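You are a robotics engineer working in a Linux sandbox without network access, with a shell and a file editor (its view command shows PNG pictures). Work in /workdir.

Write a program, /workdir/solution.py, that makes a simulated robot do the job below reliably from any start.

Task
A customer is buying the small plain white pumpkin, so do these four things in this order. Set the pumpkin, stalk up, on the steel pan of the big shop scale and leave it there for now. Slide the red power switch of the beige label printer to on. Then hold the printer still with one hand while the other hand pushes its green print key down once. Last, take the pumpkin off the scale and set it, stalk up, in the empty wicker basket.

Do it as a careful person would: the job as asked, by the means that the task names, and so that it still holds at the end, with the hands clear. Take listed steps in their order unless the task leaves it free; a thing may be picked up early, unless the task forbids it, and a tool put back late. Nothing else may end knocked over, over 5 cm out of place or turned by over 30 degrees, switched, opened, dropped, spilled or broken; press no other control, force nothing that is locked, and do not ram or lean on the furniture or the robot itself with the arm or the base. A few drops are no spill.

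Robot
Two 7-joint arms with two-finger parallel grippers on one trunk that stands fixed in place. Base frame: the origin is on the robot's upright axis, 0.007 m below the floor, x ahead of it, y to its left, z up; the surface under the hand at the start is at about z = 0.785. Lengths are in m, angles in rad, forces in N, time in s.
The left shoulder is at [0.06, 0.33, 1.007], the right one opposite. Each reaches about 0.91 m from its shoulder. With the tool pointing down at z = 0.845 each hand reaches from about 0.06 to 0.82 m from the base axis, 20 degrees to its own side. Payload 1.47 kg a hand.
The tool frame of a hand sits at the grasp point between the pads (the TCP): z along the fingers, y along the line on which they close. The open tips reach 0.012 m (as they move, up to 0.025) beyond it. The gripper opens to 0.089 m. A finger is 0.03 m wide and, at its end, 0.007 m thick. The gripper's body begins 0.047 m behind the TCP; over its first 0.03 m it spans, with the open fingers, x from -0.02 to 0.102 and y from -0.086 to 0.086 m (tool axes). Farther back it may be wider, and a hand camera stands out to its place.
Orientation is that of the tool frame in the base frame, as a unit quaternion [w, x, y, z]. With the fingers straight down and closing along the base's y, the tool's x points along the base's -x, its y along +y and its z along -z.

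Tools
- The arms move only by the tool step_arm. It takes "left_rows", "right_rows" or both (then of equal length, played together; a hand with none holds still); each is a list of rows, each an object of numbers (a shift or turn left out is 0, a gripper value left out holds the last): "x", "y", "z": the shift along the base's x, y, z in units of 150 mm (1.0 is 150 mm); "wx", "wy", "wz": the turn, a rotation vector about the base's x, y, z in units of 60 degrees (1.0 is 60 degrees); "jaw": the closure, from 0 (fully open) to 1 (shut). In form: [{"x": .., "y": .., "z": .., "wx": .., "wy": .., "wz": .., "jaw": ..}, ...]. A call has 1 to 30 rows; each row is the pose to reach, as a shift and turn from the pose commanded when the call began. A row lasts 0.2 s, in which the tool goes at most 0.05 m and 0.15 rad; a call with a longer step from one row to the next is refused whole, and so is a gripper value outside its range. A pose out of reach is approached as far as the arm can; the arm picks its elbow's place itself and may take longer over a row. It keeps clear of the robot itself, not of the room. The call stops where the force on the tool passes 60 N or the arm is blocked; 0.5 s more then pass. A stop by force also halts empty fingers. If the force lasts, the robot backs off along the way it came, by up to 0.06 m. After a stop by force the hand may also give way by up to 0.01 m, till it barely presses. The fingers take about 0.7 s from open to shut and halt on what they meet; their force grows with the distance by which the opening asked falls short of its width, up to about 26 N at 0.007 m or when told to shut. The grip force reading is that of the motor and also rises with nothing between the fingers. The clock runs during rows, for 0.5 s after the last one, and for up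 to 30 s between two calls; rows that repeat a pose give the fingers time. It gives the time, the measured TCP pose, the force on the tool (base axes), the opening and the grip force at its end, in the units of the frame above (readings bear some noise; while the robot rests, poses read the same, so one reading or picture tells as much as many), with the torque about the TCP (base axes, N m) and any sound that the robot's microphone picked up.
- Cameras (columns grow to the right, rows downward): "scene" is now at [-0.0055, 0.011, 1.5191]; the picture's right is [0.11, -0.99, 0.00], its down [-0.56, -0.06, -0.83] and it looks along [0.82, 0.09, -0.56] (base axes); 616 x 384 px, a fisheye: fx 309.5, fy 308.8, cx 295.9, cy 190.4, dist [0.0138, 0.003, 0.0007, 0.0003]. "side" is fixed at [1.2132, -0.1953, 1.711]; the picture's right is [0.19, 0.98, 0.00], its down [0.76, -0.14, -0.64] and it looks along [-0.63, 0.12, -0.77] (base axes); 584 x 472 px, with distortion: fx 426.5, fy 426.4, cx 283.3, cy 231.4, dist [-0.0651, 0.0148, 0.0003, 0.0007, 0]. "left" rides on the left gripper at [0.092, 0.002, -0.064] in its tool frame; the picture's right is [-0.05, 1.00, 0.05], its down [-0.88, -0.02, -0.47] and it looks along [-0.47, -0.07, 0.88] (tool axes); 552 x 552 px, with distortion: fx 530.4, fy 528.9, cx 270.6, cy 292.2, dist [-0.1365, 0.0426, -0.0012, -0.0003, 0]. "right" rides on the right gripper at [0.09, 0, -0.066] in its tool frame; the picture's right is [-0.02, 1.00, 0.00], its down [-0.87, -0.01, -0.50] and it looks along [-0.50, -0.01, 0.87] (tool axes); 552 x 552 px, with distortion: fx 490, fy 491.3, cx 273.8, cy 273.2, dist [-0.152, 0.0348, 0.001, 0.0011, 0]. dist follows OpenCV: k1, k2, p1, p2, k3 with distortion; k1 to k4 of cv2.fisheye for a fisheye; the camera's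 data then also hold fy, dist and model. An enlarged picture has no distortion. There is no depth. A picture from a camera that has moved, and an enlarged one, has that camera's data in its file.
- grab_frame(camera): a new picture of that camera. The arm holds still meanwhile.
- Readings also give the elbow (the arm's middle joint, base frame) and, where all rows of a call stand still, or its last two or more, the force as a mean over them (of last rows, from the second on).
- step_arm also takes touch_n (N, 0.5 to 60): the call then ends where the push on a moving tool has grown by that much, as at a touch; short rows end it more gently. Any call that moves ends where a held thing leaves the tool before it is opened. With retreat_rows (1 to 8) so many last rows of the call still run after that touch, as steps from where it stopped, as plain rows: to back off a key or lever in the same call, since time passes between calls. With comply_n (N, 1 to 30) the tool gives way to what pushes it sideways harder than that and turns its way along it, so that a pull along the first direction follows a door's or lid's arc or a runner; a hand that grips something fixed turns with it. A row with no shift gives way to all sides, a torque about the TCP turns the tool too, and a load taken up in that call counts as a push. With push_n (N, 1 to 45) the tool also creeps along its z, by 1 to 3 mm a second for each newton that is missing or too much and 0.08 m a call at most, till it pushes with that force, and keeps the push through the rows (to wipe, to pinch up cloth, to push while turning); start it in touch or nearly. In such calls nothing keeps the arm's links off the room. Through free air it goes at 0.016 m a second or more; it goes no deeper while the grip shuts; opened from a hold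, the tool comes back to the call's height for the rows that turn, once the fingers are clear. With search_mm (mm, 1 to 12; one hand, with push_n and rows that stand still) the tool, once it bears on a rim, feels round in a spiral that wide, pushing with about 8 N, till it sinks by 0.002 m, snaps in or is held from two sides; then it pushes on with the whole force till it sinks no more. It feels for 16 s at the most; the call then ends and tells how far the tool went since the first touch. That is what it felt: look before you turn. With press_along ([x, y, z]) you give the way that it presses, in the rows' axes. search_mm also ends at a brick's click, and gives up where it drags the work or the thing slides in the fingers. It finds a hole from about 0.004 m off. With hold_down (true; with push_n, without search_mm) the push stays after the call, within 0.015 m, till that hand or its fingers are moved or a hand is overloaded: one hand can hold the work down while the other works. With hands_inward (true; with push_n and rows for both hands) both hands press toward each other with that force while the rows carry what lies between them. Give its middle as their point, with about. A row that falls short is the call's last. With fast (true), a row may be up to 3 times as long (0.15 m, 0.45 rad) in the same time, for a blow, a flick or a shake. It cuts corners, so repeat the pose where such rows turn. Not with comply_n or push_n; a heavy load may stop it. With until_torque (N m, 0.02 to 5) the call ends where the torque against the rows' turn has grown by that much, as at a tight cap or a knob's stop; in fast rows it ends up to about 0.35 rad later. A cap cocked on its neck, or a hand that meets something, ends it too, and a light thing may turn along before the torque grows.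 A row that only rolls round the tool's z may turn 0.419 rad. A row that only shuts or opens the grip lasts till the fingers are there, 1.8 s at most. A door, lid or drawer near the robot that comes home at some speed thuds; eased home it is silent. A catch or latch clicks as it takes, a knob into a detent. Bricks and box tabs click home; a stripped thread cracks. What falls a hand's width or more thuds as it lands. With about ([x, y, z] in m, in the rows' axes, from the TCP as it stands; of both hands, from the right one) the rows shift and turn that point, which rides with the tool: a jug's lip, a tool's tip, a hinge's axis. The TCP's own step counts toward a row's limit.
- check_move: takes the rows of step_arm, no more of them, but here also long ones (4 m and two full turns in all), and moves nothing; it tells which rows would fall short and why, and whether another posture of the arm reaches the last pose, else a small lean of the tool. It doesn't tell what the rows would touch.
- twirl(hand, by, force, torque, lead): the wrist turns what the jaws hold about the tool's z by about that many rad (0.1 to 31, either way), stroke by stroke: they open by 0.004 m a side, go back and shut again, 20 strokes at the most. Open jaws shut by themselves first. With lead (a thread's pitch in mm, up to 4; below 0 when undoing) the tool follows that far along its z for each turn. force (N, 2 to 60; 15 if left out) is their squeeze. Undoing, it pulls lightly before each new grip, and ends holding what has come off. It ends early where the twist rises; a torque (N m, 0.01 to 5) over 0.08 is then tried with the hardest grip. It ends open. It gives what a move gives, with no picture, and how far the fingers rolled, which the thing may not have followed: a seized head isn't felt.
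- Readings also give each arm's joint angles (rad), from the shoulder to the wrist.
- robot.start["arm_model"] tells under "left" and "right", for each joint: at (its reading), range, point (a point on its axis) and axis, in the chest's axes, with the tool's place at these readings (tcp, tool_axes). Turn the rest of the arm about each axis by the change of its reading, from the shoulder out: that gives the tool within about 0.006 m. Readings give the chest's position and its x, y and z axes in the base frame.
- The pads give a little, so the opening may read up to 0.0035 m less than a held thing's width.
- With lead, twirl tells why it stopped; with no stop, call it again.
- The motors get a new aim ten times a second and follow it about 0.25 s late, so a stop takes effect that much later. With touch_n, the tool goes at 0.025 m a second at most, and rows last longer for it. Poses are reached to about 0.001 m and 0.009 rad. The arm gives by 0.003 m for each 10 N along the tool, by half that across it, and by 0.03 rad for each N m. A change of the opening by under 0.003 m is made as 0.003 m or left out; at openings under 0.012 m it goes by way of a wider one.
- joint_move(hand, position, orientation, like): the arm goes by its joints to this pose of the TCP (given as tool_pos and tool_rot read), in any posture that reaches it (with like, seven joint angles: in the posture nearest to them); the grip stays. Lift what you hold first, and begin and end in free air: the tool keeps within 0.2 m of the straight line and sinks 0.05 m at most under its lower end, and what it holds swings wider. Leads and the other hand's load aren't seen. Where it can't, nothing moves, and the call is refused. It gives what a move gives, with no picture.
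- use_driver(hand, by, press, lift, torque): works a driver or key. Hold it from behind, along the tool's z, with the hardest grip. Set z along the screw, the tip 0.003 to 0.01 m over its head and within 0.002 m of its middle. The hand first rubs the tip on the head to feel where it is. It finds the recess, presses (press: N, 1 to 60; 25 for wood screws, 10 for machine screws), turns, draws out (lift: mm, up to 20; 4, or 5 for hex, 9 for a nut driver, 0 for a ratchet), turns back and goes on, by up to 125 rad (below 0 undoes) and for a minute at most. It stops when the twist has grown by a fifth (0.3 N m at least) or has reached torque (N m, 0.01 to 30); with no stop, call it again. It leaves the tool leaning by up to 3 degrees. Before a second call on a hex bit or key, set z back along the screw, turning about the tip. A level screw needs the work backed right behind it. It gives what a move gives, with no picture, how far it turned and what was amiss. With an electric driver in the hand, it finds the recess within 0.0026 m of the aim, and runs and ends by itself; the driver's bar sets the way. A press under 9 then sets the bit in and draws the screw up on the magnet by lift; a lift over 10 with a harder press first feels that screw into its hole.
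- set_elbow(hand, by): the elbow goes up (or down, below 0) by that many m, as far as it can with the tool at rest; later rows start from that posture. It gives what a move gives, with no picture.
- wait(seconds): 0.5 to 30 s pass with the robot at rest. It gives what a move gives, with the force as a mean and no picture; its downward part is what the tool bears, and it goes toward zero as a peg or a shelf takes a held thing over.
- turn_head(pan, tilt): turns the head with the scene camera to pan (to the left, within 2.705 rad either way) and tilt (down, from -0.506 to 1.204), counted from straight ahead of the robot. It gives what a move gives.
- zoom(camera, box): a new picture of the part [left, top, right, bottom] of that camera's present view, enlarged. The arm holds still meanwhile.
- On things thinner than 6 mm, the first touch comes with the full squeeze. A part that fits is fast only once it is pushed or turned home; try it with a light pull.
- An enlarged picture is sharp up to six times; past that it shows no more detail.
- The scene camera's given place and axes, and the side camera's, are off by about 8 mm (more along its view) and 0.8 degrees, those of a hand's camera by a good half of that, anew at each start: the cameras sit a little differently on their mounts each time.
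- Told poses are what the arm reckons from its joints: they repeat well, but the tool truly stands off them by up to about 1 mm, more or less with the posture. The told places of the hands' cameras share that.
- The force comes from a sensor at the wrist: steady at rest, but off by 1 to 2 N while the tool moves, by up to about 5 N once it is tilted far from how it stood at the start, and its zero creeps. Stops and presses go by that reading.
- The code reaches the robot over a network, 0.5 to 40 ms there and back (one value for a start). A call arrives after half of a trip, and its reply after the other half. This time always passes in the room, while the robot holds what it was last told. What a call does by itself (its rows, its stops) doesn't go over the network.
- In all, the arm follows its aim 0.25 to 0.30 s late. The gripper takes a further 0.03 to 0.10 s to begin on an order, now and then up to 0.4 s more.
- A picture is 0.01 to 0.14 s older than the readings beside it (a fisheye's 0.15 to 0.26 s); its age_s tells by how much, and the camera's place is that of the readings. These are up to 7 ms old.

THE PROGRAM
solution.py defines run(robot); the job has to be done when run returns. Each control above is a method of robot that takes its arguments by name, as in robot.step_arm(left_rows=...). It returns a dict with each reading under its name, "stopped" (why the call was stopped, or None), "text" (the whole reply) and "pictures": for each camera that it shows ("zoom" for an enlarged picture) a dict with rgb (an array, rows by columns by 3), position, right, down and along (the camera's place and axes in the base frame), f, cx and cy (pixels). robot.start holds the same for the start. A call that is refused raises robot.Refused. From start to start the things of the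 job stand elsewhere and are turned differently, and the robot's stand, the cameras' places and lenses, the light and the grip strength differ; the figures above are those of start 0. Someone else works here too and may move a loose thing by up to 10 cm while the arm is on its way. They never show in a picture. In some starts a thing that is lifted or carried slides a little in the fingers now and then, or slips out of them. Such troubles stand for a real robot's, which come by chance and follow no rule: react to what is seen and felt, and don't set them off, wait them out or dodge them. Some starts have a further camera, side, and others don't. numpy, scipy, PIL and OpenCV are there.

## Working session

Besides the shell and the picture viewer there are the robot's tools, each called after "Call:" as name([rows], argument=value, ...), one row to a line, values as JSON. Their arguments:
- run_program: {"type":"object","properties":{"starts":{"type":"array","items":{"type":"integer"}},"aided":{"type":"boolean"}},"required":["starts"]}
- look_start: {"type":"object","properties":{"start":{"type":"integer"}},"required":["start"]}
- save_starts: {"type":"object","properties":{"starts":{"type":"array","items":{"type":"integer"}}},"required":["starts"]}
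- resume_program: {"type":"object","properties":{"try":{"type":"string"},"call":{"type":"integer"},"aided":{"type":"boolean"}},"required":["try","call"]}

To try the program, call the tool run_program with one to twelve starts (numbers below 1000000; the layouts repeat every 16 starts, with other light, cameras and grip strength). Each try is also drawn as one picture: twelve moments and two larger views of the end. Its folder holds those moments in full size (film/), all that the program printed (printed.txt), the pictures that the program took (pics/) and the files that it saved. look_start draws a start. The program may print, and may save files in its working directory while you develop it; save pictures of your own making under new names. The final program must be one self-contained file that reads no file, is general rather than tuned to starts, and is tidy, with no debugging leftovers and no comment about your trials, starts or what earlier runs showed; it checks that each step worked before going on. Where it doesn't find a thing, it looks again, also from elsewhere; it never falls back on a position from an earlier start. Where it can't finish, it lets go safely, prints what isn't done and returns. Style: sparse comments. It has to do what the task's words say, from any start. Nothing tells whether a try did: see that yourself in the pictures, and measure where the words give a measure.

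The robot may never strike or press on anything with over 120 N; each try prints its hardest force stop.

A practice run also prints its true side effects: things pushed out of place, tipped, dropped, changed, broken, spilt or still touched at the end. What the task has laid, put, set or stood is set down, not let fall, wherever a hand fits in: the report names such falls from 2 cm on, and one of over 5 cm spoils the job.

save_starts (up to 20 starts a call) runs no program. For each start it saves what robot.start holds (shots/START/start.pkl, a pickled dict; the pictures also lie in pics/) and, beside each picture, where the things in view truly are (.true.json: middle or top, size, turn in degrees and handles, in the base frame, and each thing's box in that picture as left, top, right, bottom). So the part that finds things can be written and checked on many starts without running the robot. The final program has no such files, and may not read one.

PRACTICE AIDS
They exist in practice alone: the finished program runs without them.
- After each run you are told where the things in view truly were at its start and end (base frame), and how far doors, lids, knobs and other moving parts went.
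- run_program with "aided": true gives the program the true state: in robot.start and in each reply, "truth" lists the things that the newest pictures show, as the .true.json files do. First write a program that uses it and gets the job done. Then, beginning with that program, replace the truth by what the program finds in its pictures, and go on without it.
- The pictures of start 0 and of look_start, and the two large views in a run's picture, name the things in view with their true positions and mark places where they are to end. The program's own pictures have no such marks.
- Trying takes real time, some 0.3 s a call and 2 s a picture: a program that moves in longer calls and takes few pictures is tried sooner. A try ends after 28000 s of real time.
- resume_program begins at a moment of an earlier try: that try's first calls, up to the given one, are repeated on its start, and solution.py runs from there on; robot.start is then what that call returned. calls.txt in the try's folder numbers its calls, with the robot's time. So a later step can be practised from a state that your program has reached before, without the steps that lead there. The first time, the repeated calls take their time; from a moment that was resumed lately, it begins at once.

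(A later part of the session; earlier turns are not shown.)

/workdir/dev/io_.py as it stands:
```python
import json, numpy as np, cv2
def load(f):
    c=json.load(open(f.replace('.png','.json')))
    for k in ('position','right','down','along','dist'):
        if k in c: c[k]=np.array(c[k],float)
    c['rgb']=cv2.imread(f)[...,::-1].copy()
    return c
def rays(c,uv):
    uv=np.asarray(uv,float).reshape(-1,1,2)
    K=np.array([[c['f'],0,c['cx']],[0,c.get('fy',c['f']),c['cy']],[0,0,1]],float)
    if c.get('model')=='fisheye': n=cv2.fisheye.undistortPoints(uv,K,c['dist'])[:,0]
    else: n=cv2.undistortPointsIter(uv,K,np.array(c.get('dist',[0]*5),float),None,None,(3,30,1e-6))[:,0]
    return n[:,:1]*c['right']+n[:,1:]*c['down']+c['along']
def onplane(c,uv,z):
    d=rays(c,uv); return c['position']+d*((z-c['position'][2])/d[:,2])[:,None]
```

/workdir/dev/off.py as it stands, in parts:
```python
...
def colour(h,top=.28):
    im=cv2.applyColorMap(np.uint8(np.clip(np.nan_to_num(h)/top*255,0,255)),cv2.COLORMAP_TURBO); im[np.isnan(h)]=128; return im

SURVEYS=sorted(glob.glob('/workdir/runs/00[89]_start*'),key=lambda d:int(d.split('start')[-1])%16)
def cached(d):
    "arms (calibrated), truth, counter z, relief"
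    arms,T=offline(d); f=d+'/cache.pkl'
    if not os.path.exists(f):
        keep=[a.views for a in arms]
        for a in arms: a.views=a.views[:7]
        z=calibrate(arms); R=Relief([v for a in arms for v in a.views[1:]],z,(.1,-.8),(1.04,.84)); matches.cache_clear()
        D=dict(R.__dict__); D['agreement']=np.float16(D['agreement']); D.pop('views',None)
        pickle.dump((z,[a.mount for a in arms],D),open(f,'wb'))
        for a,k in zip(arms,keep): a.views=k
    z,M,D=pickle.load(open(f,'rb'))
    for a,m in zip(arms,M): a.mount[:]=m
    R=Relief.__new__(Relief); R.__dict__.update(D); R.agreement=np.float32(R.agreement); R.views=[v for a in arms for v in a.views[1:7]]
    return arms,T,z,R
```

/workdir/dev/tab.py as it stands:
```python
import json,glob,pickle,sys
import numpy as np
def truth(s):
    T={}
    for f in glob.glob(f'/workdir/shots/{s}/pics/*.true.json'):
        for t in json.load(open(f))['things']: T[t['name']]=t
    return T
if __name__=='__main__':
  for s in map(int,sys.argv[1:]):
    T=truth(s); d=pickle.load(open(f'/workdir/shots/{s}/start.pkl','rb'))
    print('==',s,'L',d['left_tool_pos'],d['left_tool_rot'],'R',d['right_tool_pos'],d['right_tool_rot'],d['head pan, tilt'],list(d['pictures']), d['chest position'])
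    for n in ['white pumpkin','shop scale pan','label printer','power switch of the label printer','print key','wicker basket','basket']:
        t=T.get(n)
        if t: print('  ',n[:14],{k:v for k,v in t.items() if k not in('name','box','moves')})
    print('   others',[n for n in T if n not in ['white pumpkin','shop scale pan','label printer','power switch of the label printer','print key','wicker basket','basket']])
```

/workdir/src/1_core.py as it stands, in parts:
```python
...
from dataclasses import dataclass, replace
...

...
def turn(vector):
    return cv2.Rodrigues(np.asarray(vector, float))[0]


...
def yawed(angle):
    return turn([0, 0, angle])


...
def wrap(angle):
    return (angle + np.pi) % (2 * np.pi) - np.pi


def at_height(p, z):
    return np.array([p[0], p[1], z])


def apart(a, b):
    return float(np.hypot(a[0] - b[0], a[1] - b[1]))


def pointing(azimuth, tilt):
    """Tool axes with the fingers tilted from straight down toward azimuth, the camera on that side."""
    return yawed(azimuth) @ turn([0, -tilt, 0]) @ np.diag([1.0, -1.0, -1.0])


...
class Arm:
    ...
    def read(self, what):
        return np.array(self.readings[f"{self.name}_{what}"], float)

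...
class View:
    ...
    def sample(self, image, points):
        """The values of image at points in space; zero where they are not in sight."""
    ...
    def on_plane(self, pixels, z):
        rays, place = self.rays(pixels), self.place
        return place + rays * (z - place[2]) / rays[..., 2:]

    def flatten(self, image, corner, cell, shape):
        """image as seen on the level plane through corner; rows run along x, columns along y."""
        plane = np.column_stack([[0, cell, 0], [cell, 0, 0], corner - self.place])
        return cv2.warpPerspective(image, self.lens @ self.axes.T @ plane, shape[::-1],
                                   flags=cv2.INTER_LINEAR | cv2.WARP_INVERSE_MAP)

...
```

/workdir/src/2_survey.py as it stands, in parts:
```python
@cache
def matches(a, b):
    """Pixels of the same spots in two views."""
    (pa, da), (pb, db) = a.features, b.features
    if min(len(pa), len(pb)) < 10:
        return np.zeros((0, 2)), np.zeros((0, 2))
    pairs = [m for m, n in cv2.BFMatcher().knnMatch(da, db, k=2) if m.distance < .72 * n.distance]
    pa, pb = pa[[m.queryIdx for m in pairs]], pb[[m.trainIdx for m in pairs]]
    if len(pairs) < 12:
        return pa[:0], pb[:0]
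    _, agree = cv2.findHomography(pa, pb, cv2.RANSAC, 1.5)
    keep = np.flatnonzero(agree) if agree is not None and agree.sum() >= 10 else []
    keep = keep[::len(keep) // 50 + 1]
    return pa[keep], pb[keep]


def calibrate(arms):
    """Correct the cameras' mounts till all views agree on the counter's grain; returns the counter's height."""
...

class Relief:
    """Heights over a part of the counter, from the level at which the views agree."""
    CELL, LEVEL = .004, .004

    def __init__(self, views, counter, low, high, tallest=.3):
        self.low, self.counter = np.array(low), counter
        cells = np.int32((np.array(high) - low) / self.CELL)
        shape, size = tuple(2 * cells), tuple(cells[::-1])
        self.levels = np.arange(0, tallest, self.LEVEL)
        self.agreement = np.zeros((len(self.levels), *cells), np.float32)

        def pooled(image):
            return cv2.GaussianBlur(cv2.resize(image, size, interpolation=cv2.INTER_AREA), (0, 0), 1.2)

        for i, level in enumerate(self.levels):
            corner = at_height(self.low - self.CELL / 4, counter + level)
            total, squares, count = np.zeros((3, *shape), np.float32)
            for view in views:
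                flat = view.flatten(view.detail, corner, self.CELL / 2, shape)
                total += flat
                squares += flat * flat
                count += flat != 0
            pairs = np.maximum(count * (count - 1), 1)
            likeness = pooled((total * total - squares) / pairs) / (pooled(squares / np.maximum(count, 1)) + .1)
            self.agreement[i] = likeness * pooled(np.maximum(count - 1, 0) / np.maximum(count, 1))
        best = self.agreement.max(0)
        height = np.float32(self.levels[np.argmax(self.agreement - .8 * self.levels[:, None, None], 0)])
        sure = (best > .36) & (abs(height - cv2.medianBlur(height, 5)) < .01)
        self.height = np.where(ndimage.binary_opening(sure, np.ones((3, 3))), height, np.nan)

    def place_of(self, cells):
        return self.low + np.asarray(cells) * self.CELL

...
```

View /workdir/dev/m.png

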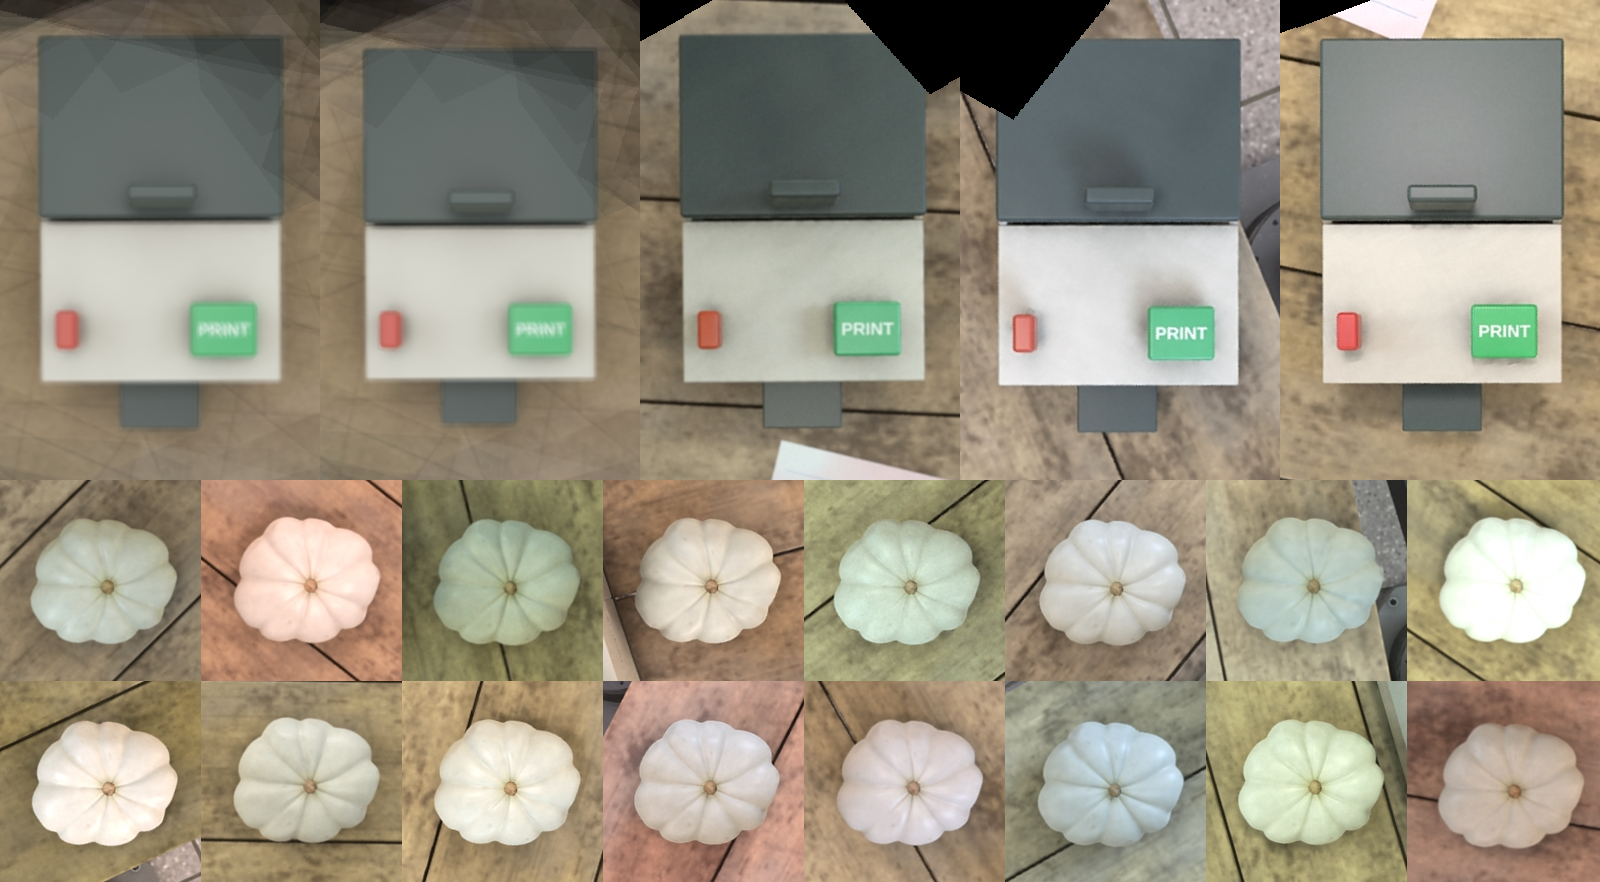

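```bash
cd /workdir && cat > src/3_things.py <<'EOF'
# ---------------------------------------------------------------- finding things

@dataclass(eq=False)
class Thing:
    """The point under a thing's middle, its turn, its size against its model, and how well the model fits."""
    foot: np.ndarray
    yaw: float = 0.0
    size: float = 1.0
    fit: float = 0.0

    def at(self, points):
        return self.foot + self.size * np.asarray(points) @ yawed(self.yaw).T

    def local(self, points):
        return (np.asarray(points) - self.foot) @ yawed(self.yaw) / self.size

    def fitted(self, score, step):
        def varied(x):
            return Thing(self.foot + [x[0], x[1], 0], self.yaw + 12 * x[2], self.size + 6 * x[3])

        options = dict(initial_simplex=np.vstack([np.zeros(4), np.eye(4) * step]), xatol=step / 30, fatol=1)
        best = minimize(lambda x: -score(varied(x)), np.zeros(4), method="Nelder-Mead", options=options)
        return replace(varied(best.x), fit=-best.fun)


def best_of(things, least):
    return max((thing for thing in things if thing.fit > least), key=lambda thing: thing.fit, default=None)


def grid(xs, ys, zs):
    return np.array(list(itertools.product(*map(np.atleast_1d, (xs, ys, zs)))), float)


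def ring(radius, z, count):
    angles = np.arange(count) * 2 * np.pi / count
    return np.column_stack([radius * np.cos(angles), radius * np.sin(angles), np.full(count, z)])


def frame(low, high, z, count):
    """Points along the sides of a level rectangle, and their outward normals."""
    xs, ys = np.linspace(low, high, count + 2)[1:-1].T
    points = np.vstack([grid(low[0], ys, z), grid(high[0], ys, z), grid(xs, low[1], z), grid(xs, high[1], z)])
    return points, np.repeat([[-1, 0, 0], [1, 0, 0], [0, -1, 0], [0, 1, 0]], count, axis=0)


def steps_across(view, thing, edges, gap):
    """How the tones just inside a thing's edges differ from those just outside."""
    points, normals = edges
    inside, outside = view.sample(view.tones, thing.at([points - gap * normals, points + gap * normals]))
    return (inside - outside) * (inside * outside != 0)


def spots(view, mix, radius, z, count):
    """The places at height z where a patch of that radius stands out most in a mix of the tones."""
    sigma = .7 * radius * view.lens[0, 0] / (view.place[2] - z)
    image = view.tones @ np.float32(mix)
    peak = (cv2.GaussianBlur(image, (0, 0), sigma) - cv2.GaussianBlur(image, (0, 0), 2 * sigma)) * view.valid
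    rows, columns = np.nonzero((peak == ndimage.maximum_filter(peak, int(4 * sigma) | 1)) & (peak > 0))
    order = np.argsort(-peak[rows, columns])[:count]
    return view.on_plane(np.column_stack([columns, rows])[order], z)


# Models at size 1. The scale's x points away from its front, the basket's along its short side.
PAN_HALF, PAN_TOP = np.array([.11, .148]), .1055
SCALE_MARKS = np.vstack([
    grid(np.linspace(-.1, .09, 12), (-.153, .153), .102), grid(-.12, np.linspace(-.14, .14, 15), .094),
    grid((-.162, -.156), (-.063, -.057), .066), grid(-.16, np.linspace(.065, .095, 4), .063)])
BASKET_HALF, BASKET_RIM, BASKET_FLOOR = np.array([.12, .164]), .118, .009
BASKET_MARKS = np.vstack([frame(-BASKET_HALF, BASKET_HALF, BASKET_RIM, 10)[0],
                          frame((-.08, -.12), (.08, .12), BASKET_FLOOR, 4)[0]])

# The printer's x points to its front; the switch slides along y, toward the key.
PRINTER_TOP, SWITCH_STROKE = .075, .016
KEY, SWITCH = np.array([.044, .03, .0875]), np.array([.044, -.044, .0928])
PANEL_EDGES = frame((-.0095, -.06), (.07, .06), PRINTER_TOP, 12)
KEY_EDGES = frame(KEY[:2] - (.013, .016), KEY[:2] + (.013, .016), KEY[2] - .001, 5)

# The pumpkin is narrowest along its x. Its outline is given in mm, every 6 degrees.
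STALK = np.array([.0035, .0035, .0604])
OUTLINE = ring(np.array([
    43.1, 43.9, 44.4, 44.8, 45.0, 44.3, 42.9, 44.9, 47.8, 49.4, 49.3, 47.7, 49.3, 51.3, 52.4,
    53.7, 54.1, 51.9, 50.3, 52.2, 52.7, 51.6, 50.2, 48.3, 46.0, 43.5, 43.8, 44.3, 44.4, 44.3,
    43.3, 42.9, 45.3, 47.1, 47.7, 47.6, 46.5, 44.9, 44.8, 46.0, 46.8, 47.4, 47.9, 47.7, 46.7,
    45.5, 48.3, 51.1, 52.4, 52.6, 52.3, 51.8, 49.9, 47.6, 48.8, 48.3, 46.8, 44.9, 42.1, 41.7]) / 1000, .04, 60)
PUMPKIN_EDGES = OUTLINE, ring(1, 0, 60)


def find_in_relief(relief, marks, yaws, sizes, least):
    """The placing of a model at which the relief best bears out its marks."""
    coarse = ndimage.maximum_filter(relief.agreement, 3)[:, ::2, ::2]
    rows, columns = coarse.shape[1:]
    coarse, guesses = np.pad(coarse, [(0, 0), (32, 32), (32, 32)]), []
    for yaw, size in itertools.product(yaws, sizes):
        offsets = Thing(np.zeros(3), yaw, size).at(marks) / [2 * relief.CELL, 2 * relief.CELL, relief.LEVEL]
        total = sum(coarse[k, i:i + rows, j:j + columns] for i, j, k in np.int32(offsets + [32.5, 32.5, .5]))
        place = relief.place_of(2 * np.array(np.unravel_index(np.argmax(total), total.shape)))
        guesses.append(Thing(at_height(place, relief.counter), yaw, size, total.max()))
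    guesses.sort(key=lambda thing: -thing.fit)
    return best_of((guess.fitted(lambda thing: relief.agreement_at(thing.at(marks)).mean(), .004)
                    for guess in guesses[:4]), least)


def find_scale(relief):
    return find_in_relief(relief, SCALE_MARKS, np.arange(-.6, .61, .06), np.arange(.88, 1.13, .03), .25)


def find_basket(relief, size):
    return find_in_relief(relief, BASKET_MARKS, np.arange(-1.56, 1.57, .06), size * np.array([.97, 1, 1.03]), .25)


def find_printer(views, counter, size):
    """The printer, known by a green key on a pale panel."""
    guesses = []

    def score(view, gap, thing):
        panel = steps_across(view, thing, PANEL_EDGES, gap) @ [1, 0, -1]
        key = steps_across(view, thing, KEY_EDGES, gap) @ [-.5, -1, 0]
        return np.tanh(panel / .5).mean() + np.tanh(key / .5).mean()

    for view in views:
        for key in spots(view, (0, -1, 0), .014 * size, counter + KEY[2] * size, 3):
            for yaw in np.arange(0, 2 * np.pi, .12):
                thing = Thing(key - size * yawed(yaw) @ KEY, yaw, size)
                guesses.append((score(view, .005, thing), view, thing))
    found = []
    for _, view, thing in sorted(guesses, key=lambda guess: -guess[0])[:3]:
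        for gap in (.003, .0012):
            thing = thing.fitted(partial(score, view, gap), gap / 2)
        found.append(thing)
    return best_of(found, .6)


def switch_travel(view, printer):
    """How far the switch stands toward on, as a share of its stroke; None if it isn't seen."""
    along = np.arange(-.0125, .03, .0005)
    strip = printer.at(SWITCH + grid(np.linspace(-.005, .005, 5), along, -.002))
    tones = view.sample(view.tones, strip).reshape(5, -1, 3)
    red = tones[..., 1].mean(0) - np.percentile(tones[..., 1], 30)
    if red.max() < .15 or not tones[..., 0].all():
        return None
    return float(along[red > red.max() / 2].mean() / SWITCH_STROKE)


def find_pumpkin(views, support, size):
    """The upright pumpkin on a surface at height support: a brown stalk amid plain white, in a lobed outline."""
    skin = np.vstack([ring(.013, 0, 12), ring(.023, 0, 18), ring(.033, -.005, 24)]) * size
    guesses = []

    def score(view, gap, thing):
        steps = steps_across(view, thing, PUMPKIN_EDGES, gap) * [1, 1.5, 1.5]
        return np.tanh(np.linalg.norm(steps, axis=1) / .35).mean()

    for view in views:
        stalks = spots(view, (-.5, .7, 1), .005 * size, support + STALK[2] * size, 150)
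        around = view.sample(view.tones, stalks[:, None] + skin)
        tone = np.median(around, axis=1)
        brown = (view.sample(view.tones, stalks) - tone) @ [0, .7, 1]
        mottle = (around.std(axis=1) * [.15, 1, 1]).sum(axis=1)
        guesses += [(b / (m + .02), view, stalk) for b, m, stalk in zip(brown, mottle, stalks)]
    found = []
    for plain, view, stalk in sorted(guesses, key=lambda guess: -guess[0])[:3]:
        turns = [Thing(stalk - size * yawed(yaw) @ STALK, yaw, size) for yaw in np.arange(0, 2 * np.pi, .09)]
        scores = np.array([score(view, .0022, thing) for thing in turns])
        peaks = scores * (scores == ndimage.maximum_filter1d(scores, 5, mode="wrap"))
        for i in np.argsort(-peaks)[:5]:
            thing = turns[i].fitted(partial(score, view, .0018), .0012).fitted(partial(score, view, .0009), .0005)
            thing.plain = plain
            found.append(thing)
    return found, guesses


EOF
python3 - <<'EOF'
import re
p='/workdir/src/1_core.py'; s=open(p).read()
s=s.replace("from functools import cache, cached_property","from functools import cache, cached_property, partial"); open(p,'w').write(s)
p='/workdir/src/2_survey.py'; s=open(p).read()
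s=s.replace("""        return self.low + np.asarray(cells) * self.CELL
""","""        return self.low + np.asarray(cells) * self.CELL

    def agreement_at(self, points):
        cells = (points - at_height(self.low, self.counter)) / [self.CELL, self.CELL, self.LEVEL]
        return ndimage.map_coordinates(self.agreement, np.roll(cells, 1, axis=1).T, order=1)
"""); open(p,'w').write(s)
EOF
cat > dev/t10.py <<'EOF'
from off import *
def err(th,c,yaw,s,per=360):
    if th is None: return 'NONE'
    return '(%4.1f %4.1f|%4.1f|%4.1f%%|%.2f)'%(*((th.foot[:2]-c[:2])*1e3),(np.degrees(th.yaw)-yaw+per/2)%per-per/2,(th.size/s-1)*100,th.fit)
if __name__=='__main__':
  for d in SURVEYS:
    arms,T,z,R=cached(d); s=T['shop scale pan']['size'][0]/.296; t0=time.time()
    sc=find_scale(R); b=find_basket(R,sc.size); t1=time.time()
    p=find_printer(R.views,z,sc.size); p2=find_printer([arms[0].views[8]],z,sc.size); t2=time.time()
    t=T['label printer']
    print(d[-2:],'sc',err(sc,T['shop scale pan']['top'],T['shop scale pan']['yaw']+90,s),'b',err(b,T['basket']['top'],T['basket']['yaw']+90,s,180),
      'pr',err(p,t['centre'],t['yaw']-90,s),err(p2,t['centre'],t['yaw']-90,s),'sw %.2f'%switch_travel(arms[0].views[8],p2),'%.1f %.1f'%(t1-t0,t2-t1))
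    t=T['white pumpkin']; o='   '
    for V in (R.views,[arms[0].views[7]]):
        t0=time.time(); F,G=find_pumpkin(V,z,sc.size); F.sort(key=lambda f:-f.fit)
        good=[g[0] for g in G if apart(g[2],t['centre'])<.012]; bad=[g[0] for g in G if apart(g[2],t['centre'])>=.012]
        o+=err(F[0],t['centre'],t['yaw']+165,s)+' plain %.1f/%.1f'%(max(good+[0]),max(bad))+' yaw2 %.2f'%max([f.fit for f in F if apart(f.foot,F[0].foot)<.02 and abs(wrap(f.yaw-F[0].yaw))>.2]+[0])+' other %.2f'%max([f.fit for f in F if apart(f.foot,t['centre'])>.02]+[0])+' %.1fs  '%(time.time()-t0)
    print(o)
EOF
cd dev && python3 t10.py
```

```text
16 sc ( 3.4  7.6| 2.9| 3.1%|0.41) b (-1.0  2.2|-0.0|-0.7%|0.50) pr (-0.1  1.0| 0.0| 0.8%|1.38) ( 0.4  1.2| 0.2|-0.1%|1.73) sw -0.03 0.4 0.6
   (-2.1  1.2| 0.3|-0.4%|0.52) plain 7.6/5.9 yaw2 0.32 other 0.28 0.3s  (-1.3  0.3|-0.0|-0.9%|0.81) plain 5.4/1.7 yaw2 0.44 other 0.17 0.2s  
17 sc ( 2.2 -0.4| 0.1| 0.2%|0.56) b (-0.3 -0.0|-0.0|-1.9%|0.46) pr ( 0.2 -0.7|-0.4| 0.6%|1.33) (-0.1 -0.5|-0.1|-0.2%|1.77) sw 0.02 0.4 0.5
   (-0.3  1.4|-0.6|-0.4%|0.62) plain 7.0/5.1 yaw2 0.40 other 0.00 0.3s  (-1.4  1.7|-0.6|-0.9%|0.86) plain 5.4/4.3 yaw2 0.32 other 0.17 0.2s  
t2 sc ( 1.0  0.8| 0.0| 0.5%|0.47) b (-0.1 -0.1| 0.6|-1.4%|0.44) pr ( 0.4  0.8| 0.4| 0.7%|1.22) (-0.2 -0.3| 0.2| 0.3%|1.74) sw -0.03 0.4 0.5
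   ( 2.6 -2.9|-1.7| 2.1%|0.46) plain 5.1/6.5 yaw2 0.38 other 0.29 0.3s  ( 1.0 -2.0|-0.2|-0.4%|0.77) plain 4.3/2.4 yaw2 0.32 other 0.20 0.2s  
19 sc ( 2.1  2.0|-0.4|-0.9%|0.56) b ( 2.1  0.6|-0.3|-0.1%|0.49) pr ( 0.7  1.1| 0.8| 0.7%|1.31) ( 0.8  0.8| 0.6|-0.1%|1.77) sw -0.03 0.4 0.6
   (-1.0 -1.3|-0.9|-0.4%|0.63) plain 7.7/4.5 yaw2 0.43 other 0.00 0.3s  (-1.0 -1.1|-0.1|-1.0%|0.85) plain 7.0/3.0 yaw2 0.34 other 0.20 0.2s  
20 sc (-0.2  2.5| 1.1|-1.1%|0.54) b (-2.9  0.7| 0.0|-1.1%|0.52) pr (-1.9  0.6|-0.1| 0.7%|1.21) (-1.6  0.7| 0.0| 0.2%|1.74) sw -0.02 0.4 0.5
   (-2.2  1.1| 1.5| 1.0%|0.48) plain 6.7/5.0 yaw2 0.40 other 0.00 0.3s  (-1.2  0.8|-0.2|-0.8%|0.75) plain 6.4/3.4 yaw2 0.29 other 0.16 0.2s  
21 sc ( 1.3  1.5| 1.1| 0.6%|0.45) b (-1.9  0.1| 0.0|-0.3%|0.41) pr (-0.8  0.6|-0.1| 0.9%|1.22) ( 1.7  1.7| 0.0| 0.0%|1.71) sw -0.03 0.4 0.5
   (195.3 -370.4|-69.2|12.7%|0.42) plain 4.4/4.6 yaw2 0.38 other 0.42 0.3s  ( 3.6  0.9|-0.6|-0.8%|0.77) plain 4.7/3.2 yaw2 0.37 other 0.24 0.2s  
t6 sc (-7.5 -4.1|-1.8|-4.0%|0.32) b (-2.6  0.3| 0.5|-1.0%|0.38) pr (-0.0  0.7| 0.4| 0.4%|1.45) ( 0.6  0.5| 0.4|-0.0%|1.76) sw -0.02 0.4 0.6
   (-1.4  0.5|-1.6| 0.0%|0.54) plain 8.0/5.0 yaw2 0.38 other 0.00 0.3s  (-1.0  0.8|-0.2|-0.7%|0.70) plain 6.5/2.5 yaw2 0.31 other 0.10 0.2s  
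23 sc (-0.8  1.8| 0.2|-0.4%|0.52) b (-1.4  2.0|-0.5|-0.7%|0.43) pr (-0.6  0.7|-0.2| 1.1%|1.33) (-1.0  0.0|-0.4| 0.1%|1.81) sw -0.02 0.4 0.5
   (-1.3  2.3|-1.0| 0.5%|0.66) plain 12.4/5.8 yaw2 0.52 other 0.00 0.3s  (-0.9  1.7|-0.2|-0.8%|0.91) plain 5.9/2.0 yaw2 0.44 other 0.15 0.2s  
24 sc ( 3.7  2.8| 0.7| 1.8%|0.50) b ( 1.4  0.5| 0.9|-0.4%|0.52) pr ( 0.0 -2.2| 0.7| 3.1%|1.32) ( 0.2  0.3| 0.4|-0.3%|1.76) sw -0.03 0.4 0.5
   (-1.6 -0.1|-0.2|-0.2%|0.73) plain 5.3/4.5 yaw2 0.46 other 0.00 0.3s  (-2.1 -0.7| 0.1|-1.2%|0.93) plain 4.8/1.8 yaw2 0.43 other 0.32 0.2s  
25 sc (-0.5  2.9|-0.1| 0.5%|0.51) b ( 0.7  1.2| 0.5|-0.3%|0.35) pr ( 0.1  0.6|-0.7| 1.1%|1.29) (-1.3 -0.9|-0.3| 0.0%|1.76) sw -0.03 0.4 0.6
   ( 1.0  3.0|-0.1| 0.4%|0.62) plain 6.5/4.7 yaw2 0.41 other 0.00 0.3s  (-0.5  2.1|-0.0|-0.9%|0.88) plain 5.9/2.0 yaw2 0.44 other 0.20 0.2s  
26 sc (-0.5  0.2|-0.4|-1.1%|0.50) b (-0.0  1.2| 0.3|-1.3%|0.52) pr (-0.5 -0.8|-0.1| 0.5%|1.47) (-1.0 -0.9| 0.1| 0.3%|1.85) sw -0.03 0.4 0.5
   (-1.3  0.2|-1.1|-0.8%|0.63) plain 9.0/6.5 yaw2 0.49 other 0.00 0.3s  (-2.1  0.5|-0.9|-0.8%|0.85) plain 7.9/4.8 yaw2 0.41 other 0.21 0.2s  
27 sc ( 2.9  1.7| 0.6| 0.8%|0.46) b (-1.1 -0.2| 0.1|-1.2%|0.47) pr (-0.2 -0.2| 0.1| 0.9%|1.45) (-0.4 -0.1| 0.1|-0.2%|1.84) sw -0.03 0.4 0.6
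   (92.3 871.6|47.0|10.3%|0.55) plain 4.9/5.2 yaw2 0.50 other 0.55 0.3s  ( 1.1 -0.5|-0.6|-1.3%|0.79) plain 4.5/2.9 yaw2 0.33 other 0.16 0.2s  
28 sc ( 3.2  3.4| 0.1| 0.2%|0.53) b (-0.8  0.3| 0.5|-0.8%|0.53) pr (-0.1 -0.6| 0.0| 1.2%|1.26) (-0.8 -0.5| 0.0| 0.0%|1.77) sw -0.03 0.4 0.5
   (-1.0  1.6|-1.5| 0.3%|0.57) plain 5.9/5.2 yaw2 0.39 other 0.00 0.3s  (-1.5  1.9|-0.6|-1.0%|0.83) plain 5.8/2.5 yaw2 0.41 other 0.16 0.2s  
29 sc ( 4.5  6.1| 1.2| 1.4%|0.44) b (-1.0  0.3|-0.4|-1.6%|0.48) pr ( 1.7  0.2| 0.3| 0.8%|1.10) ( 2.3  1.0| 0.4|-0.3%|1.65) sw -0.03 0.4 0.5
   ( 3.2  0.7| 1.7| 1.6%|0.39) plain 4.2/5.5 yaw2 0.25 other 0.22 0.3s  ( 2.9  0.9|-0.6|-1.2%|0.69) plain 4.4/1.7 yaw2 0.33 other 0.24 0.2s  
14 sc (-3.3  3.4| 0.6|-1.7%|0.44) b (-0.6  2.0|-0.0|-1.9%|0.41) pr ( 0.2  0.7| 0.1| 0.2%|1.48) ( 0.2  0.1| 0.1|-0.2%|1.82) sw -0.03 0.4 0.6
   ( 1.2 -1.3|-0.7|-0.7%|0.70) plain 8.1/5.7 yaw2 0.53 other 0.00 0.3s  ( 1.1 -1.5|-0.1|-1.2%|0.86) plain 7.8/3.8 yaw2 0.36 other 0.24 0.2s  
31 sc ( 1.0  3.3| 1.1| 2.4%|0.39) b (-0.5 -1.6|-0.4|-1.6%|0.48) pr (-0.6 -1.0| 0.4| 0.8%|1.33) (-2.2 -0.6| 0.1|-0.3%|1.81) sw -0.02 0.4 0.6
   (-2.0 -1.5|-1.5| 0.4%|0.57) plain 7.4/3.9 yaw2 0.35 other 0.00 0.3s  (-3.5 -1.4|-0.4|-1.0%|0.80) plain 6.7/1.8 yaw2 0.39 other 0.17 0.2s  
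```

```bash
cd /workdir && python3 - <<'EOF'
p='/workdir/src/3_things.py'; s=open(p).read()
s=s[:s.index("def find_pumpkin(")]+'''def find_stalks(view, support, size):
    """Places that look like a brown stalk amid plain white skin, and how much so."""
    stalks = spots(view, (-.5, .7, 1), .005 * size, support + STALK[2] * size, 150)
    skin = np.vstack([ring(.013, 0, 12), ring(.023, 0, 18), ring(.033, -.005, 24)]) * size
    around = np.ma.masked_equal(view.sample(view.tones, stalks[:, None] + skin), 0)
    tone = np.ma.median(around, axis=1)
    brown = (view.sample(view.tones, stalks) - tone).dot([0, .7, 1])
    mottle = around.std(axis=1).dot([.15, 1, 1])
    lighter, _, yellower = (tone - np.median(view.tones[::4, ::4], axis=(0, 1))).T
    white = np.exp(np.minimum(lighter, 0) - 2 * np.maximum(yellower, -.3))
    return stalks, (white * brown / (mottle + .02)).filled(0) * (around[..., 0].count(axis=1) > 30)


def find_pumpkins(views, support, size):
    """Upright pumpkins on a surface at height support, the likeliest first."""
    def score(view, gap, thing):
        steps = steps_across(view, thing, PUMPKIN_EDGES, gap) * [1, 1.5, 1.5]
        return np.tanh(np.linalg.norm(steps, axis=1) / .35).mean()

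    seen = [(view, *stalk) for view in views for stalk in zip(*find_stalks(view, support, size)) if stalk[1] > 1]
    if not seen:
        return []
    views, stalks, likeness = map(np.array, zip(*seen))
    distances = np.linalg.norm(stalks[:, None] - stalks, axis=2)
    votes, found = (distances < .006) @ likeness, []
    enough = votes.max() / 2
    while votes.max() > enough and len(found) < 3:
        same = distances[np.argmax(votes)] < .006
        votes[same] = 0
        view, stalk = min(zip(views[same], stalks[same]), key=lambda pair: apart(pair[0].place, pair[1]))
        turns = [Thing(stalk - size * yawed(yaw) @ STALK, yaw, size) for yaw in np.arange(0, 2 * np.pi, .09)]
        scores = np.array([score(view, .0022, thing) for thing in turns])
        peaks = scores * (scores == ndimage.maximum_filter1d(scores, 5, mode="wrap"))
        rough = best_of((turns[i].fitted(partial(score, view, .0018), .0012) for i in np.argsort(-peaks)[:6]), -1)
        found.append(rough.fitted(partial(score, view, .0009), .0005))
    return found


'''
open(p,'w').write(s)
EOF
cat > dev/t11.py <<'EOF'
from t10 import *
for d in SURVEYS:
    arms,T,z,R=cached(d); s=T['shop scale pan']['size'][0]/.296; t=T['white pumpkin']; tp=T['label printer']; o=d[-2:]
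    for k in (.96,1.04):
        F=find_pumpkins(R.views,z,s*k); o+=' %d'%len(F)+err(F[0],t['centre'],t['yaw']+165,s)
    for it in (0,1):
        if it: z=calibrate(arms); matches.cache_clear()
        f=find_pumpkins([arms[0].views[7]],z,s)[0]; p=find_printer([arms[0].views[8]],z,s)
        o+=' | z %4.1f pk %4.1f %4.1f %4.1f%% pr %4.1f %4.1f'%((z-tp['foot_top_z'][0])*1e3,*(f.local(t['centre'])[:2]*1e3),(f.size/s-1)*100,*((p.foot-tp['centre'])[:2]*1e3))
    print(o)
EOF
cd dev && python3 t11.py
```

```text
16 1(-2.1  1.2| 0.5|-0.4%|0.52) 1(-2.1  1.1| 0.3|-0.4%|0.52) | z  1.8 pk -1.1 -0.7 -1.0% pr  0.4  1.2 | z  1.8 pk -1.4 -0.8 -0.9% pr  0.1  1.0
17 1(-0.3  1.4|-0.7|-0.3%|0.62) 1(-0.4  1.4|-0.7|-0.2%|0.62) | z  0.1 pk -0.1 -2.4 -0.9% pr -0.1 -0.5 | z  0.3 pk -0.0 -1.9 -1.0% pr  0.4 -0.5
t2 1( 1.2 -2.5| 0.0| 0.1%|0.49) 1( 1.2 -2.5|-0.3| 0.0%|0.49) | z -1.0 pk -1.8 -1.4 -0.5% pr -0.2 -0.3 | z -0.6 pk -1.7 -1.7 -0.6% pr -0.1 -0.1
19 1(-1.1 -1.1|-1.3|-0.6%|0.60) 1(-1.2 -1.0|-1.1|-0.8%|0.60) | z -1.6 pk -0.6 -1.5 -0.9% pr  0.7  0.8 | z -1.3 pk -0.8 -1.6 -1.0% pr  0.5  0.5
20 1(-2.2  0.7|-0.9|-1.1%|0.48) 1(-2.3  0.8| 1.2|-1.1%|0.48) | z -0.1 pk -1.6 -0.2 -0.8% pr -1.6  0.7 | z  0.5 pk -1.8 -0.8 -0.9% pr -1.9  0.1
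21 1( 2.4  0.1|-0.2|-0.5%|0.52) 2( 2.3 -0.1| 0.1|-0.5%|0.52) | z -0.0 pk -2.0 -3.5 -0.8% pr  1.7  1.7 | z  1.3 pk -1.3 -1.9 -0.9% pr  0.5  0.5
t6 1(-1.3  1.3| 0.1| 0.5%|0.46) 1(-1.3  1.2| 0.1| 0.4%|0.46) | z -0.9 pk -0.4 -1.2 -0.7% pr  0.6  0.5 | z -0.9 pk -0.5 -1.3 -0.8% pr  0.4  0.5
23 1(-0.3  2.2|-0.2| 0.1%|0.64) 1(-0.4  2.5| 0.1| 0.6%|0.64) | z  0.8 pk -0.2 -1.9 -0.8% pr -1.0  0.0 | z  0.5 pk -0.7 -2.3 -0.7% pr -1.3  0.6
24 3(-1.5 -0.1|-0.7|-0.4%|0.73) 3(-1.5 -0.0|-0.5|-0.3%|0.73) | z  1.0 pk -1.9 -1.4 -1.2% pr  0.2  0.4 | z  0.5 pk -1.4 -0.7 -1.0% pr  0.6  1.0
25 1( 1.0  2.6|-0.2|-0.4%|0.62) 2( 0.9  2.6|-0.4|-0.4%|0.62) | z  0.4 pk  0.5 -2.0 -0.9% pr -1.2 -0.9 | z -0.4 pk -0.8 -2.9 -0.8% pr -0.6  0.7
26 1(-1.1  0.4|-0.6|-0.3%|0.58) 1(-1.0  0.5|-0.5|-0.3%|0.58) | z -1.9 pk -1.2 -2.0 -0.8% pr -1.0 -1.0 | z -1.9 pk -0.7 -1.3 -0.9% pr -0.3 -0.8
27 3( 1.6 -0.5|-0.5| 0.1%|0.54) 3( 1.7 -0.4|-0.6| 0.1%|0.54) | z  1.8 pk -0.9 -0.9 -1.3% pr -0.4 -0.1 | z  1.4 pk -0.6 -1.2 -1.1% pr -0.4  0.2
28 1(-0.5  2.0|-0.3|-0.1%|0.56) 1(-0.6  2.0| 0.4|-0.2%|0.56) | z  1.3 pk -1.2 -2.3 -0.9% pr -0.8 -0.5 | z  1.2 pk -1.3 -1.7 -0.9% pr -0.3 -0.2
29 2( 2.4  1.2|-1.1|-0.5%|0.39) 3( 2.4  1.3|-0.6|-0.4%|0.39) | z  1.0 pk -2.4 -2.3 -1.1% pr  2.3  1.0 | z  1.1 pk -1.9 -2.2 -0.9% pr  1.8  0.7
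14 1( 0.7 -1.2|-0.0|-1.3%|0.64) 1( 0.6 -1.1|-0.1|-1.3%|0.64) | z -0.2 pk -1.0 -1.6 -1.2% pr  0.3  0.1 | z -0.6 pk -0.5 -1.6 -1.2% pr  0.1  0.6
31 1(-2.1 -1.5|-0.8|-0.5%|0.51) 1(-2.1 -1.6|-0.3|-0.5%|0.51) | z  2.7 pk -3.6 -0.9 -1.1% pr -2.2 -0.6 | z  2.3 pk -2.4 -1.1 -1.0% pr -1.1 -0.0
```

```bash
cd /workdir/dev; grep -l hull9 *.py; cat t5.py | head -40; python3 -c "
import numpy as np; h=np.load('hull9.npy'); print(h.shape,h.min(0),h.max(0))"
```

```text
t3.py
t4.py
from off import *
ims=[]
for d in sorted(glob.glob('/workdir/runs/008_*')):
    arms,T=offline(d); extra=arms[0].views[7:]; del arms[0].views[7:]
    t=time.time(); z=calibrate(arms); t1=time.time()-t
    print(d,'%.4f'%z,T['label printer']['foot_top_z'][0],arms[0].mount,arms[1].mount,'%.1f'%t1)
    t=time.time(); R=Relief([v for a in arms for v in a.views[1:]],z,(.14,-.8),(1.04,.84)); print(time.time()-t)
    arms[0].views+=extra; z=calibrate(arms); print('   %.4f'%z,arms[0].mount,arms[1].mount)
    ims.append(np.hstack([colour(R.height)[::-1,::-1],colour(R.agreement.max(0),.8)[::-1,::-1]]))
cv2.imwrite('m.png',cv2.resize(np.vstack(ims),None,fx=2,fy=2,interpolation=0))
(23749, 3) [ 0.362  -0.196   0.8065] [ 0.456  -0.089   0.8795]
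```

```bash
cd /workdir/dev && cat t4.py | head -30; cat > t12.py <<'EOF'
from off import *
H=np.load('hull9.npy'); s=1.055; z=.8065
th=Thing(np.array([.409,-.144,z]),np.radians(-167+165),s); L=th.local(H)
# align to the outline model by extents
for k in (0,1): L[:,k]+= (OUTLINE[:,k].max()+OUTLINE[:,k].min())/2-(L[:,k].max()+L[:,k].min())/2
print('extent',L.min(0),L.max(0),'centroid',L.mean(0)); np.save('hull_local.npy',L)
for e in (-20,-10,0,10,15,20,25,30,35,40):
    o='e %3d '%e
    for d in (-16,-8,0,8,16,24):
        a=yawed(np.radians(d))@turn([0,-np.radians(e),0])@[1,0,0]; p=L@a
        o+=' %.1f/%4.1f'%(np.ptp(p)*1e3,((p.max()+p.min())/2-a@[0,0,.036])*1e3)
    a=yawed(np.radians(8*(e>12)))@turn([0,-np.radians(e),0])@[1,0,0]; p=L@a
    print(o,'  +',np.round(L[p>p.max()-.0008].mean(0)*1e3),' -',np.round(L[p<p.min()+.0008].mean(0)*1e3))
for t in (0,15,25,35,45):
    print(t,[round(((L-[0,0,.036])@-(turn([0,-np.radians(e),0])@pointing(sd*np.pi/2,np.radians(t)))[:,2]).max()*1e3,1) for sd in (1,-1) for e in (0,25)])
EOF
python3 t12.py
```

```text
from base import *
Q=np.load('hull9.npy')-[0.409,-0.144,0.8061]
Q=Q@rz(np.radians(-2))   # x = +n
im=np.full((520,1860,3),255,np.uint8)
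S=5000
def dr(P,ox,oy,col):
    for a,b in P: cv2.circle(im,(int(ox+a*S),int(oy-b*S)),1,col,-1)
for o,col in ((-0.02,(255,0,0)),(0,(0,0,0)),(0.02,(0,0,255))):
    P=Q[abs(Q[:,1]-o)<0.015][:,[0,2]]
    h=cv2.convexHull(P.astype(np.float32))[:,0]
    cv2.polylines(im,[np.int32(np.c_[310+h[:,0]*S,450-h[:,1]*S])],True,col,1)
for z in range(0,80,10): cv2.line(im,(0,450-z*5),(1240,450-z*5),(200,200,200)); cv2.putText(im,str(z),(2,448-z*5),0,0.4,(0,0,0))
h=cv2.convexHull(Q[:,[1,2]].astype(np.float32))[:,0]
cv2.polylines(im,[np.int32(np.c_[930+h[:,0]*S,450-h[:,1]*S])],True,(0,0,0),1)
S=4300
for q in Q[np.argsort(Q[:,2])]:
    v=int(np.clip((q[2]-0.02)/0.055*255,0,255)); col=cv2.applyColorMap(np.uint8([[v]]),cv2.COLORMAP_JET)[0,0]
    cv2.circle(im,(int(1550+q[0]*S),int(260-q[1]*S)),3,tuple(map(int,col)),-1)
cv2.imwrite('m.png',im)
for z in np.arange(0.01,0.07,0.004):
    print('%.3f'%z,*['| %6.1f %6.1f'%tuple(1000*f(Q[(abs(Q[:,1]-o)<0.015)&(abs(Q[:,2]-z)<0.001),0]) for f in (np.min,np.max)) for o in (-0.02,-0.01,0,0.01,0.02)])
extent [-0.0449 -0.0486  0.    ] [0.0438 0.0524 0.0692] centroid [-0.0005  0.0031  0.0325]
e -20  91.2/ 1.6 90.0/ 0.9 89.4/-0.2 91.4/-0.4 92.9/-0.4 93.3/-0.4   + [41. -7. 20.]  - [-43. -12.  49.]
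e -10  92.6/ 1.2 90.8/ 0.7 89.0/-0.4 91.5/-0.5 92.7/-0.5 93.3/-0.4   + [43. -3. 27.]  - [-44. -10.  43.]
e   0  92.9/ 0.5 91.1/-0.2 88.7/-0.6 91.0/-0.6 92.0/-0.6 92.6/-0.5   + [44.  4. 32.]  - [-45.   3.  34.]
e  10  92.4/-0.6 90.5/-1.1 88.4/-1.1 89.6/-0.8 90.7/-0.6 91.1/-0.5   + [43.  7. 36.]  - [-44.   6.  28.]
e  15  91.7/-0.9 89.7/-1.4 87.5/-1.4 88.9/-1.1 89.8/-0.9 90.2/-0.7   + [42. 12. 39.]  - [-43. -10.  25.]
e  20  90.8/-1.3 89.1/-1.8 87.0/-2.0 87.9/-1.4 89.2/-1.4 89.3/-1.2   + [42. 12. 41.]  - [-42. -10.  22.]
e  25  90.3/-1.9 88.6/-2.3 86.4/-2.6 86.8/-1.9 88.2/-1.8 88.3/-1.5   + [41. 12. 42.]  - [-41.  -9.  19.]
e  30  89.1/-2.5 87.5/-2.9 85.4/-3.1 85.4/-2.3 86.5/-2.1 86.7/-1.9   + [40. 12. 45.]  - [-39.  -3.  14.]
e  35  87.7/-3.1 86.5/-3.6 84.6/-3.8 84.3/-3.0 84.4/-2.4 84.5/-2.1   + [39. 12. 46.]  - [-35.   3.   7.]
e  40  86.5/-3.9 85.5/-4.3 83.8/-4.7 83.7/-3.9 83.2/-3.1 83.4/-2.9   + [37. 11. 48.]  - [-32.   5.   3.]
0 [np.float64(33.2), np.float64(36.4), np.float64(33.2), np.float64(36.4)]
15 [np.float64(35.7), np.float64(39.0), np.float64(37.0), np.float64(38.7)]
25 [np.float64(36.1), np.float64(39.8), np.float64(39.6), np.float64(42.9)]
35 [np.float64(36.8), np.float64(40.6), np.float64(44.7), np.float64(46.3)]
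45 [np.float64(40.5), np.float64(42.2), np.float64(48.5), np.float64(49.2)]
```

```bash
cd /workdir && python3 - <<'EOF'
import re, numpy as np
p='/workdir/src/3_things.py'; s=open(p).read()
a=s.index("OUTLINE = ring(np.array([\n")+len("OUTLINE = ring(np.array([\n"); b=s.index("]) / 1000")
s=s[:a]+re.sub(r'\d+\.\d',lambda m:'%.1f'%(float(m.group())*.991),s[a:b])+s[b:]
open(p,'w').write(s)
p='/workdir/src/2_survey.py'; s=open(p).read()
s=s[:s.index("class Relief:")]+'''class Relief:
    """Heights over a part of the counter, from the level at which the views agree."""
    CELL = .004

    def __init__(self, views, counter, low, high):
        self.views, self.corner = views, at_height(low, counter)
        self.shape = tuple(np.int32(np.subtract(high, low) / self.CELL))
        self.fine = tuple(2 * n for n in self.shape)
        self.levels = np.arange(0, TALLEST, self.CELL)
        self.agreement = np.zeros((len(self.levels), *self.shape), np.float32)
        for i, level in enumerate(self.levels):
            corner = self.corner + [-self.CELL / 4, -self.CELL / 4, level]
            total, squares, count = np.zeros((3, *self.fine), np.float32)
            for view in views:
                flat = view.flatten(view.detail, corner, self.CELL / 2, self.fine)
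                total += flat
                squares += flat * flat
                count += flat != 0
            count = np.maximum(count, 1)
            likeness = self.pooled((total * total - squares) / np.maximum(count * (count - 1), 1))
            self.agreement[i] = likeness / (self.pooled(squares / count) + .1) * self.pooled(1 - 1 / count)

    def pooled(self, image):
        return cv2.GaussianBlur(cv2.resize(image, self.shape[::-1], interpolation=cv2.INTER_AREA), (0, 0), 1.2)

    def agreement_at(self, points):
        cells = (points - self.corner) / self.CELL
        return ndimage.map_coordinates(self.agreement, np.roll(cells, 1, axis=1).T, order=1)

    def surface(self, height):
        return self.corner + np.dstack([*np.indices(self.shape) * self.CELL, height])

    def skyline(self):
        """The top of all that stands on the counter. Plain things reach up to the lowest clear line of sight."""
        height = np.float32(self.levels[np.argmax(self.agreement - .8 * self.levels[:, None, None], 0)])
        sure = (self.agreement.max(0) > .36) & (abs(height - cv2.medianBlur(height, 5)) < .01)
        sure = ndimage.binary_opening(sure, np.ones((3, 3)))
        surface, bound = self.surface(height), np.where(sure, height, TALLEST)
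        details = [view.sample(view.detail, cv2.resize(surface, self.fine[::-1])) for view in self.views]
        total = sum(details)
        for view, own in zip(self.views, details):
            rest = total - own
            likeness = self.pooled(own * rest) / np.sqrt(self.pooled(own * own) * self.pooled(rest * rest) + .01)
            seen = surface[ndimage.binary_erosion(sure & (likeness > .5))] - self.corner
            rays = view.place - self.corner - seen
            for level in self.levels[::2]:
                passed = (seen + rays * (level - seen[:, 2:]) / rays[:, 2:])[seen[:, 2] < level, :2]
                cells = tuple(np.clip(np.int32(passed / self.CELL + .5), 0, np.subtract(self.shape, 1)).T)
                bound[cells] = np.minimum(bound[cells], level)
        bare = np.argwhere(ndimage.binary_opening(sure & (height < .01), np.ones((9, 9))))
        on_counter = cv2.fillConvexPoly(np.zeros(self.shape), cv2.convexHull(np.int32(bare[:, ::-1])), 1)
        bound = ndimage.median_filter(bound, 3) * on_counter
        return self.surface(np.where(sure, bound, ndimage.grey_opening(bound, 5)))


'''
s=s.replace("@cache\ndef matches","TALLEST = .3\n\n\n@cache\ndef matches")
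open(p,'w').write(s)
p='/workdir/src/3_things.py'; s=open(p).read()
s=s.replace("""        offsets = Thing(np.zeros(3), yaw, size).at(marks) / [2 * relief.CELL, 2 * relief.CELL, relief.LEVEL]
""","""        offsets = Thing(np.zeros(3), yaw, size).at(marks) / relief.CELL / [2, 2, 1]
""").replace("""        place = relief.place_of(2 * np.array(np.unravel_index(np.argmax(total), total.shape)))
        guesses.append(Thing(at_height(place, relief.counter), yaw, size, total.max()))
""","""        cell = at_height(np.unravel_index(np.argmax(total), total.shape), 0)
        guesses.append(Thing(relief.corner + 2 * relief.CELL * cell, yaw, size, total.max()))
""")
open(p,'w').write(s)
EOF
rm runs/*/cache.pkl; sed -i 's/(.1,-.8),(1.04,.84)/(.1,-.84),(1.04,.84)/' dev/off.py
cat > dev/t8.py <<'EOF'
from off import *
ims=[]
for d in SURVEYS:
    arms,T,z,R=cached(d); t=time.time(); S=R.skyline(); t=time.time()-t; o=''
    for n,v in T.items():
        if 'foot_top_z' in v and abs(v['foot_top_z'][0]-z)<.02 and 'basket' not in n:
            m=np.hypot(*(S[...,:2]-v['centre'][:2]).T).T<.035
            if m.any() and (e:=S[m][:,2].max()-v['foot_top_z'][1])<-.025: o+=' | %s %.2f %.2f %d'%(n,*v['centre'][:2],e*1e3)
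    print(d[-2:],'%.1fs'%t,o)
    ims.append(colour(S[...,2]-z,.3)[::-1,::-1])
cv2.imwrite('/workdir/dev/m.png',np.vstack([np.hstack(ims[i:i+4]) for i in range(0,16,4)]))
EOF
cd dev && python3 t8.py
```

```text
16 0.5s 
17 0.5s 
t2 0.5s 
19 0.5s 
20 0.5s 
21 0.5s 
t6 0.5s 
23 0.5s 
24 0.6s 
25 0.5s 
26 0.5s 
27 0.6s 
28 0.6s 
29 0.6s 
14 0.5s 
31 0.5s 
```

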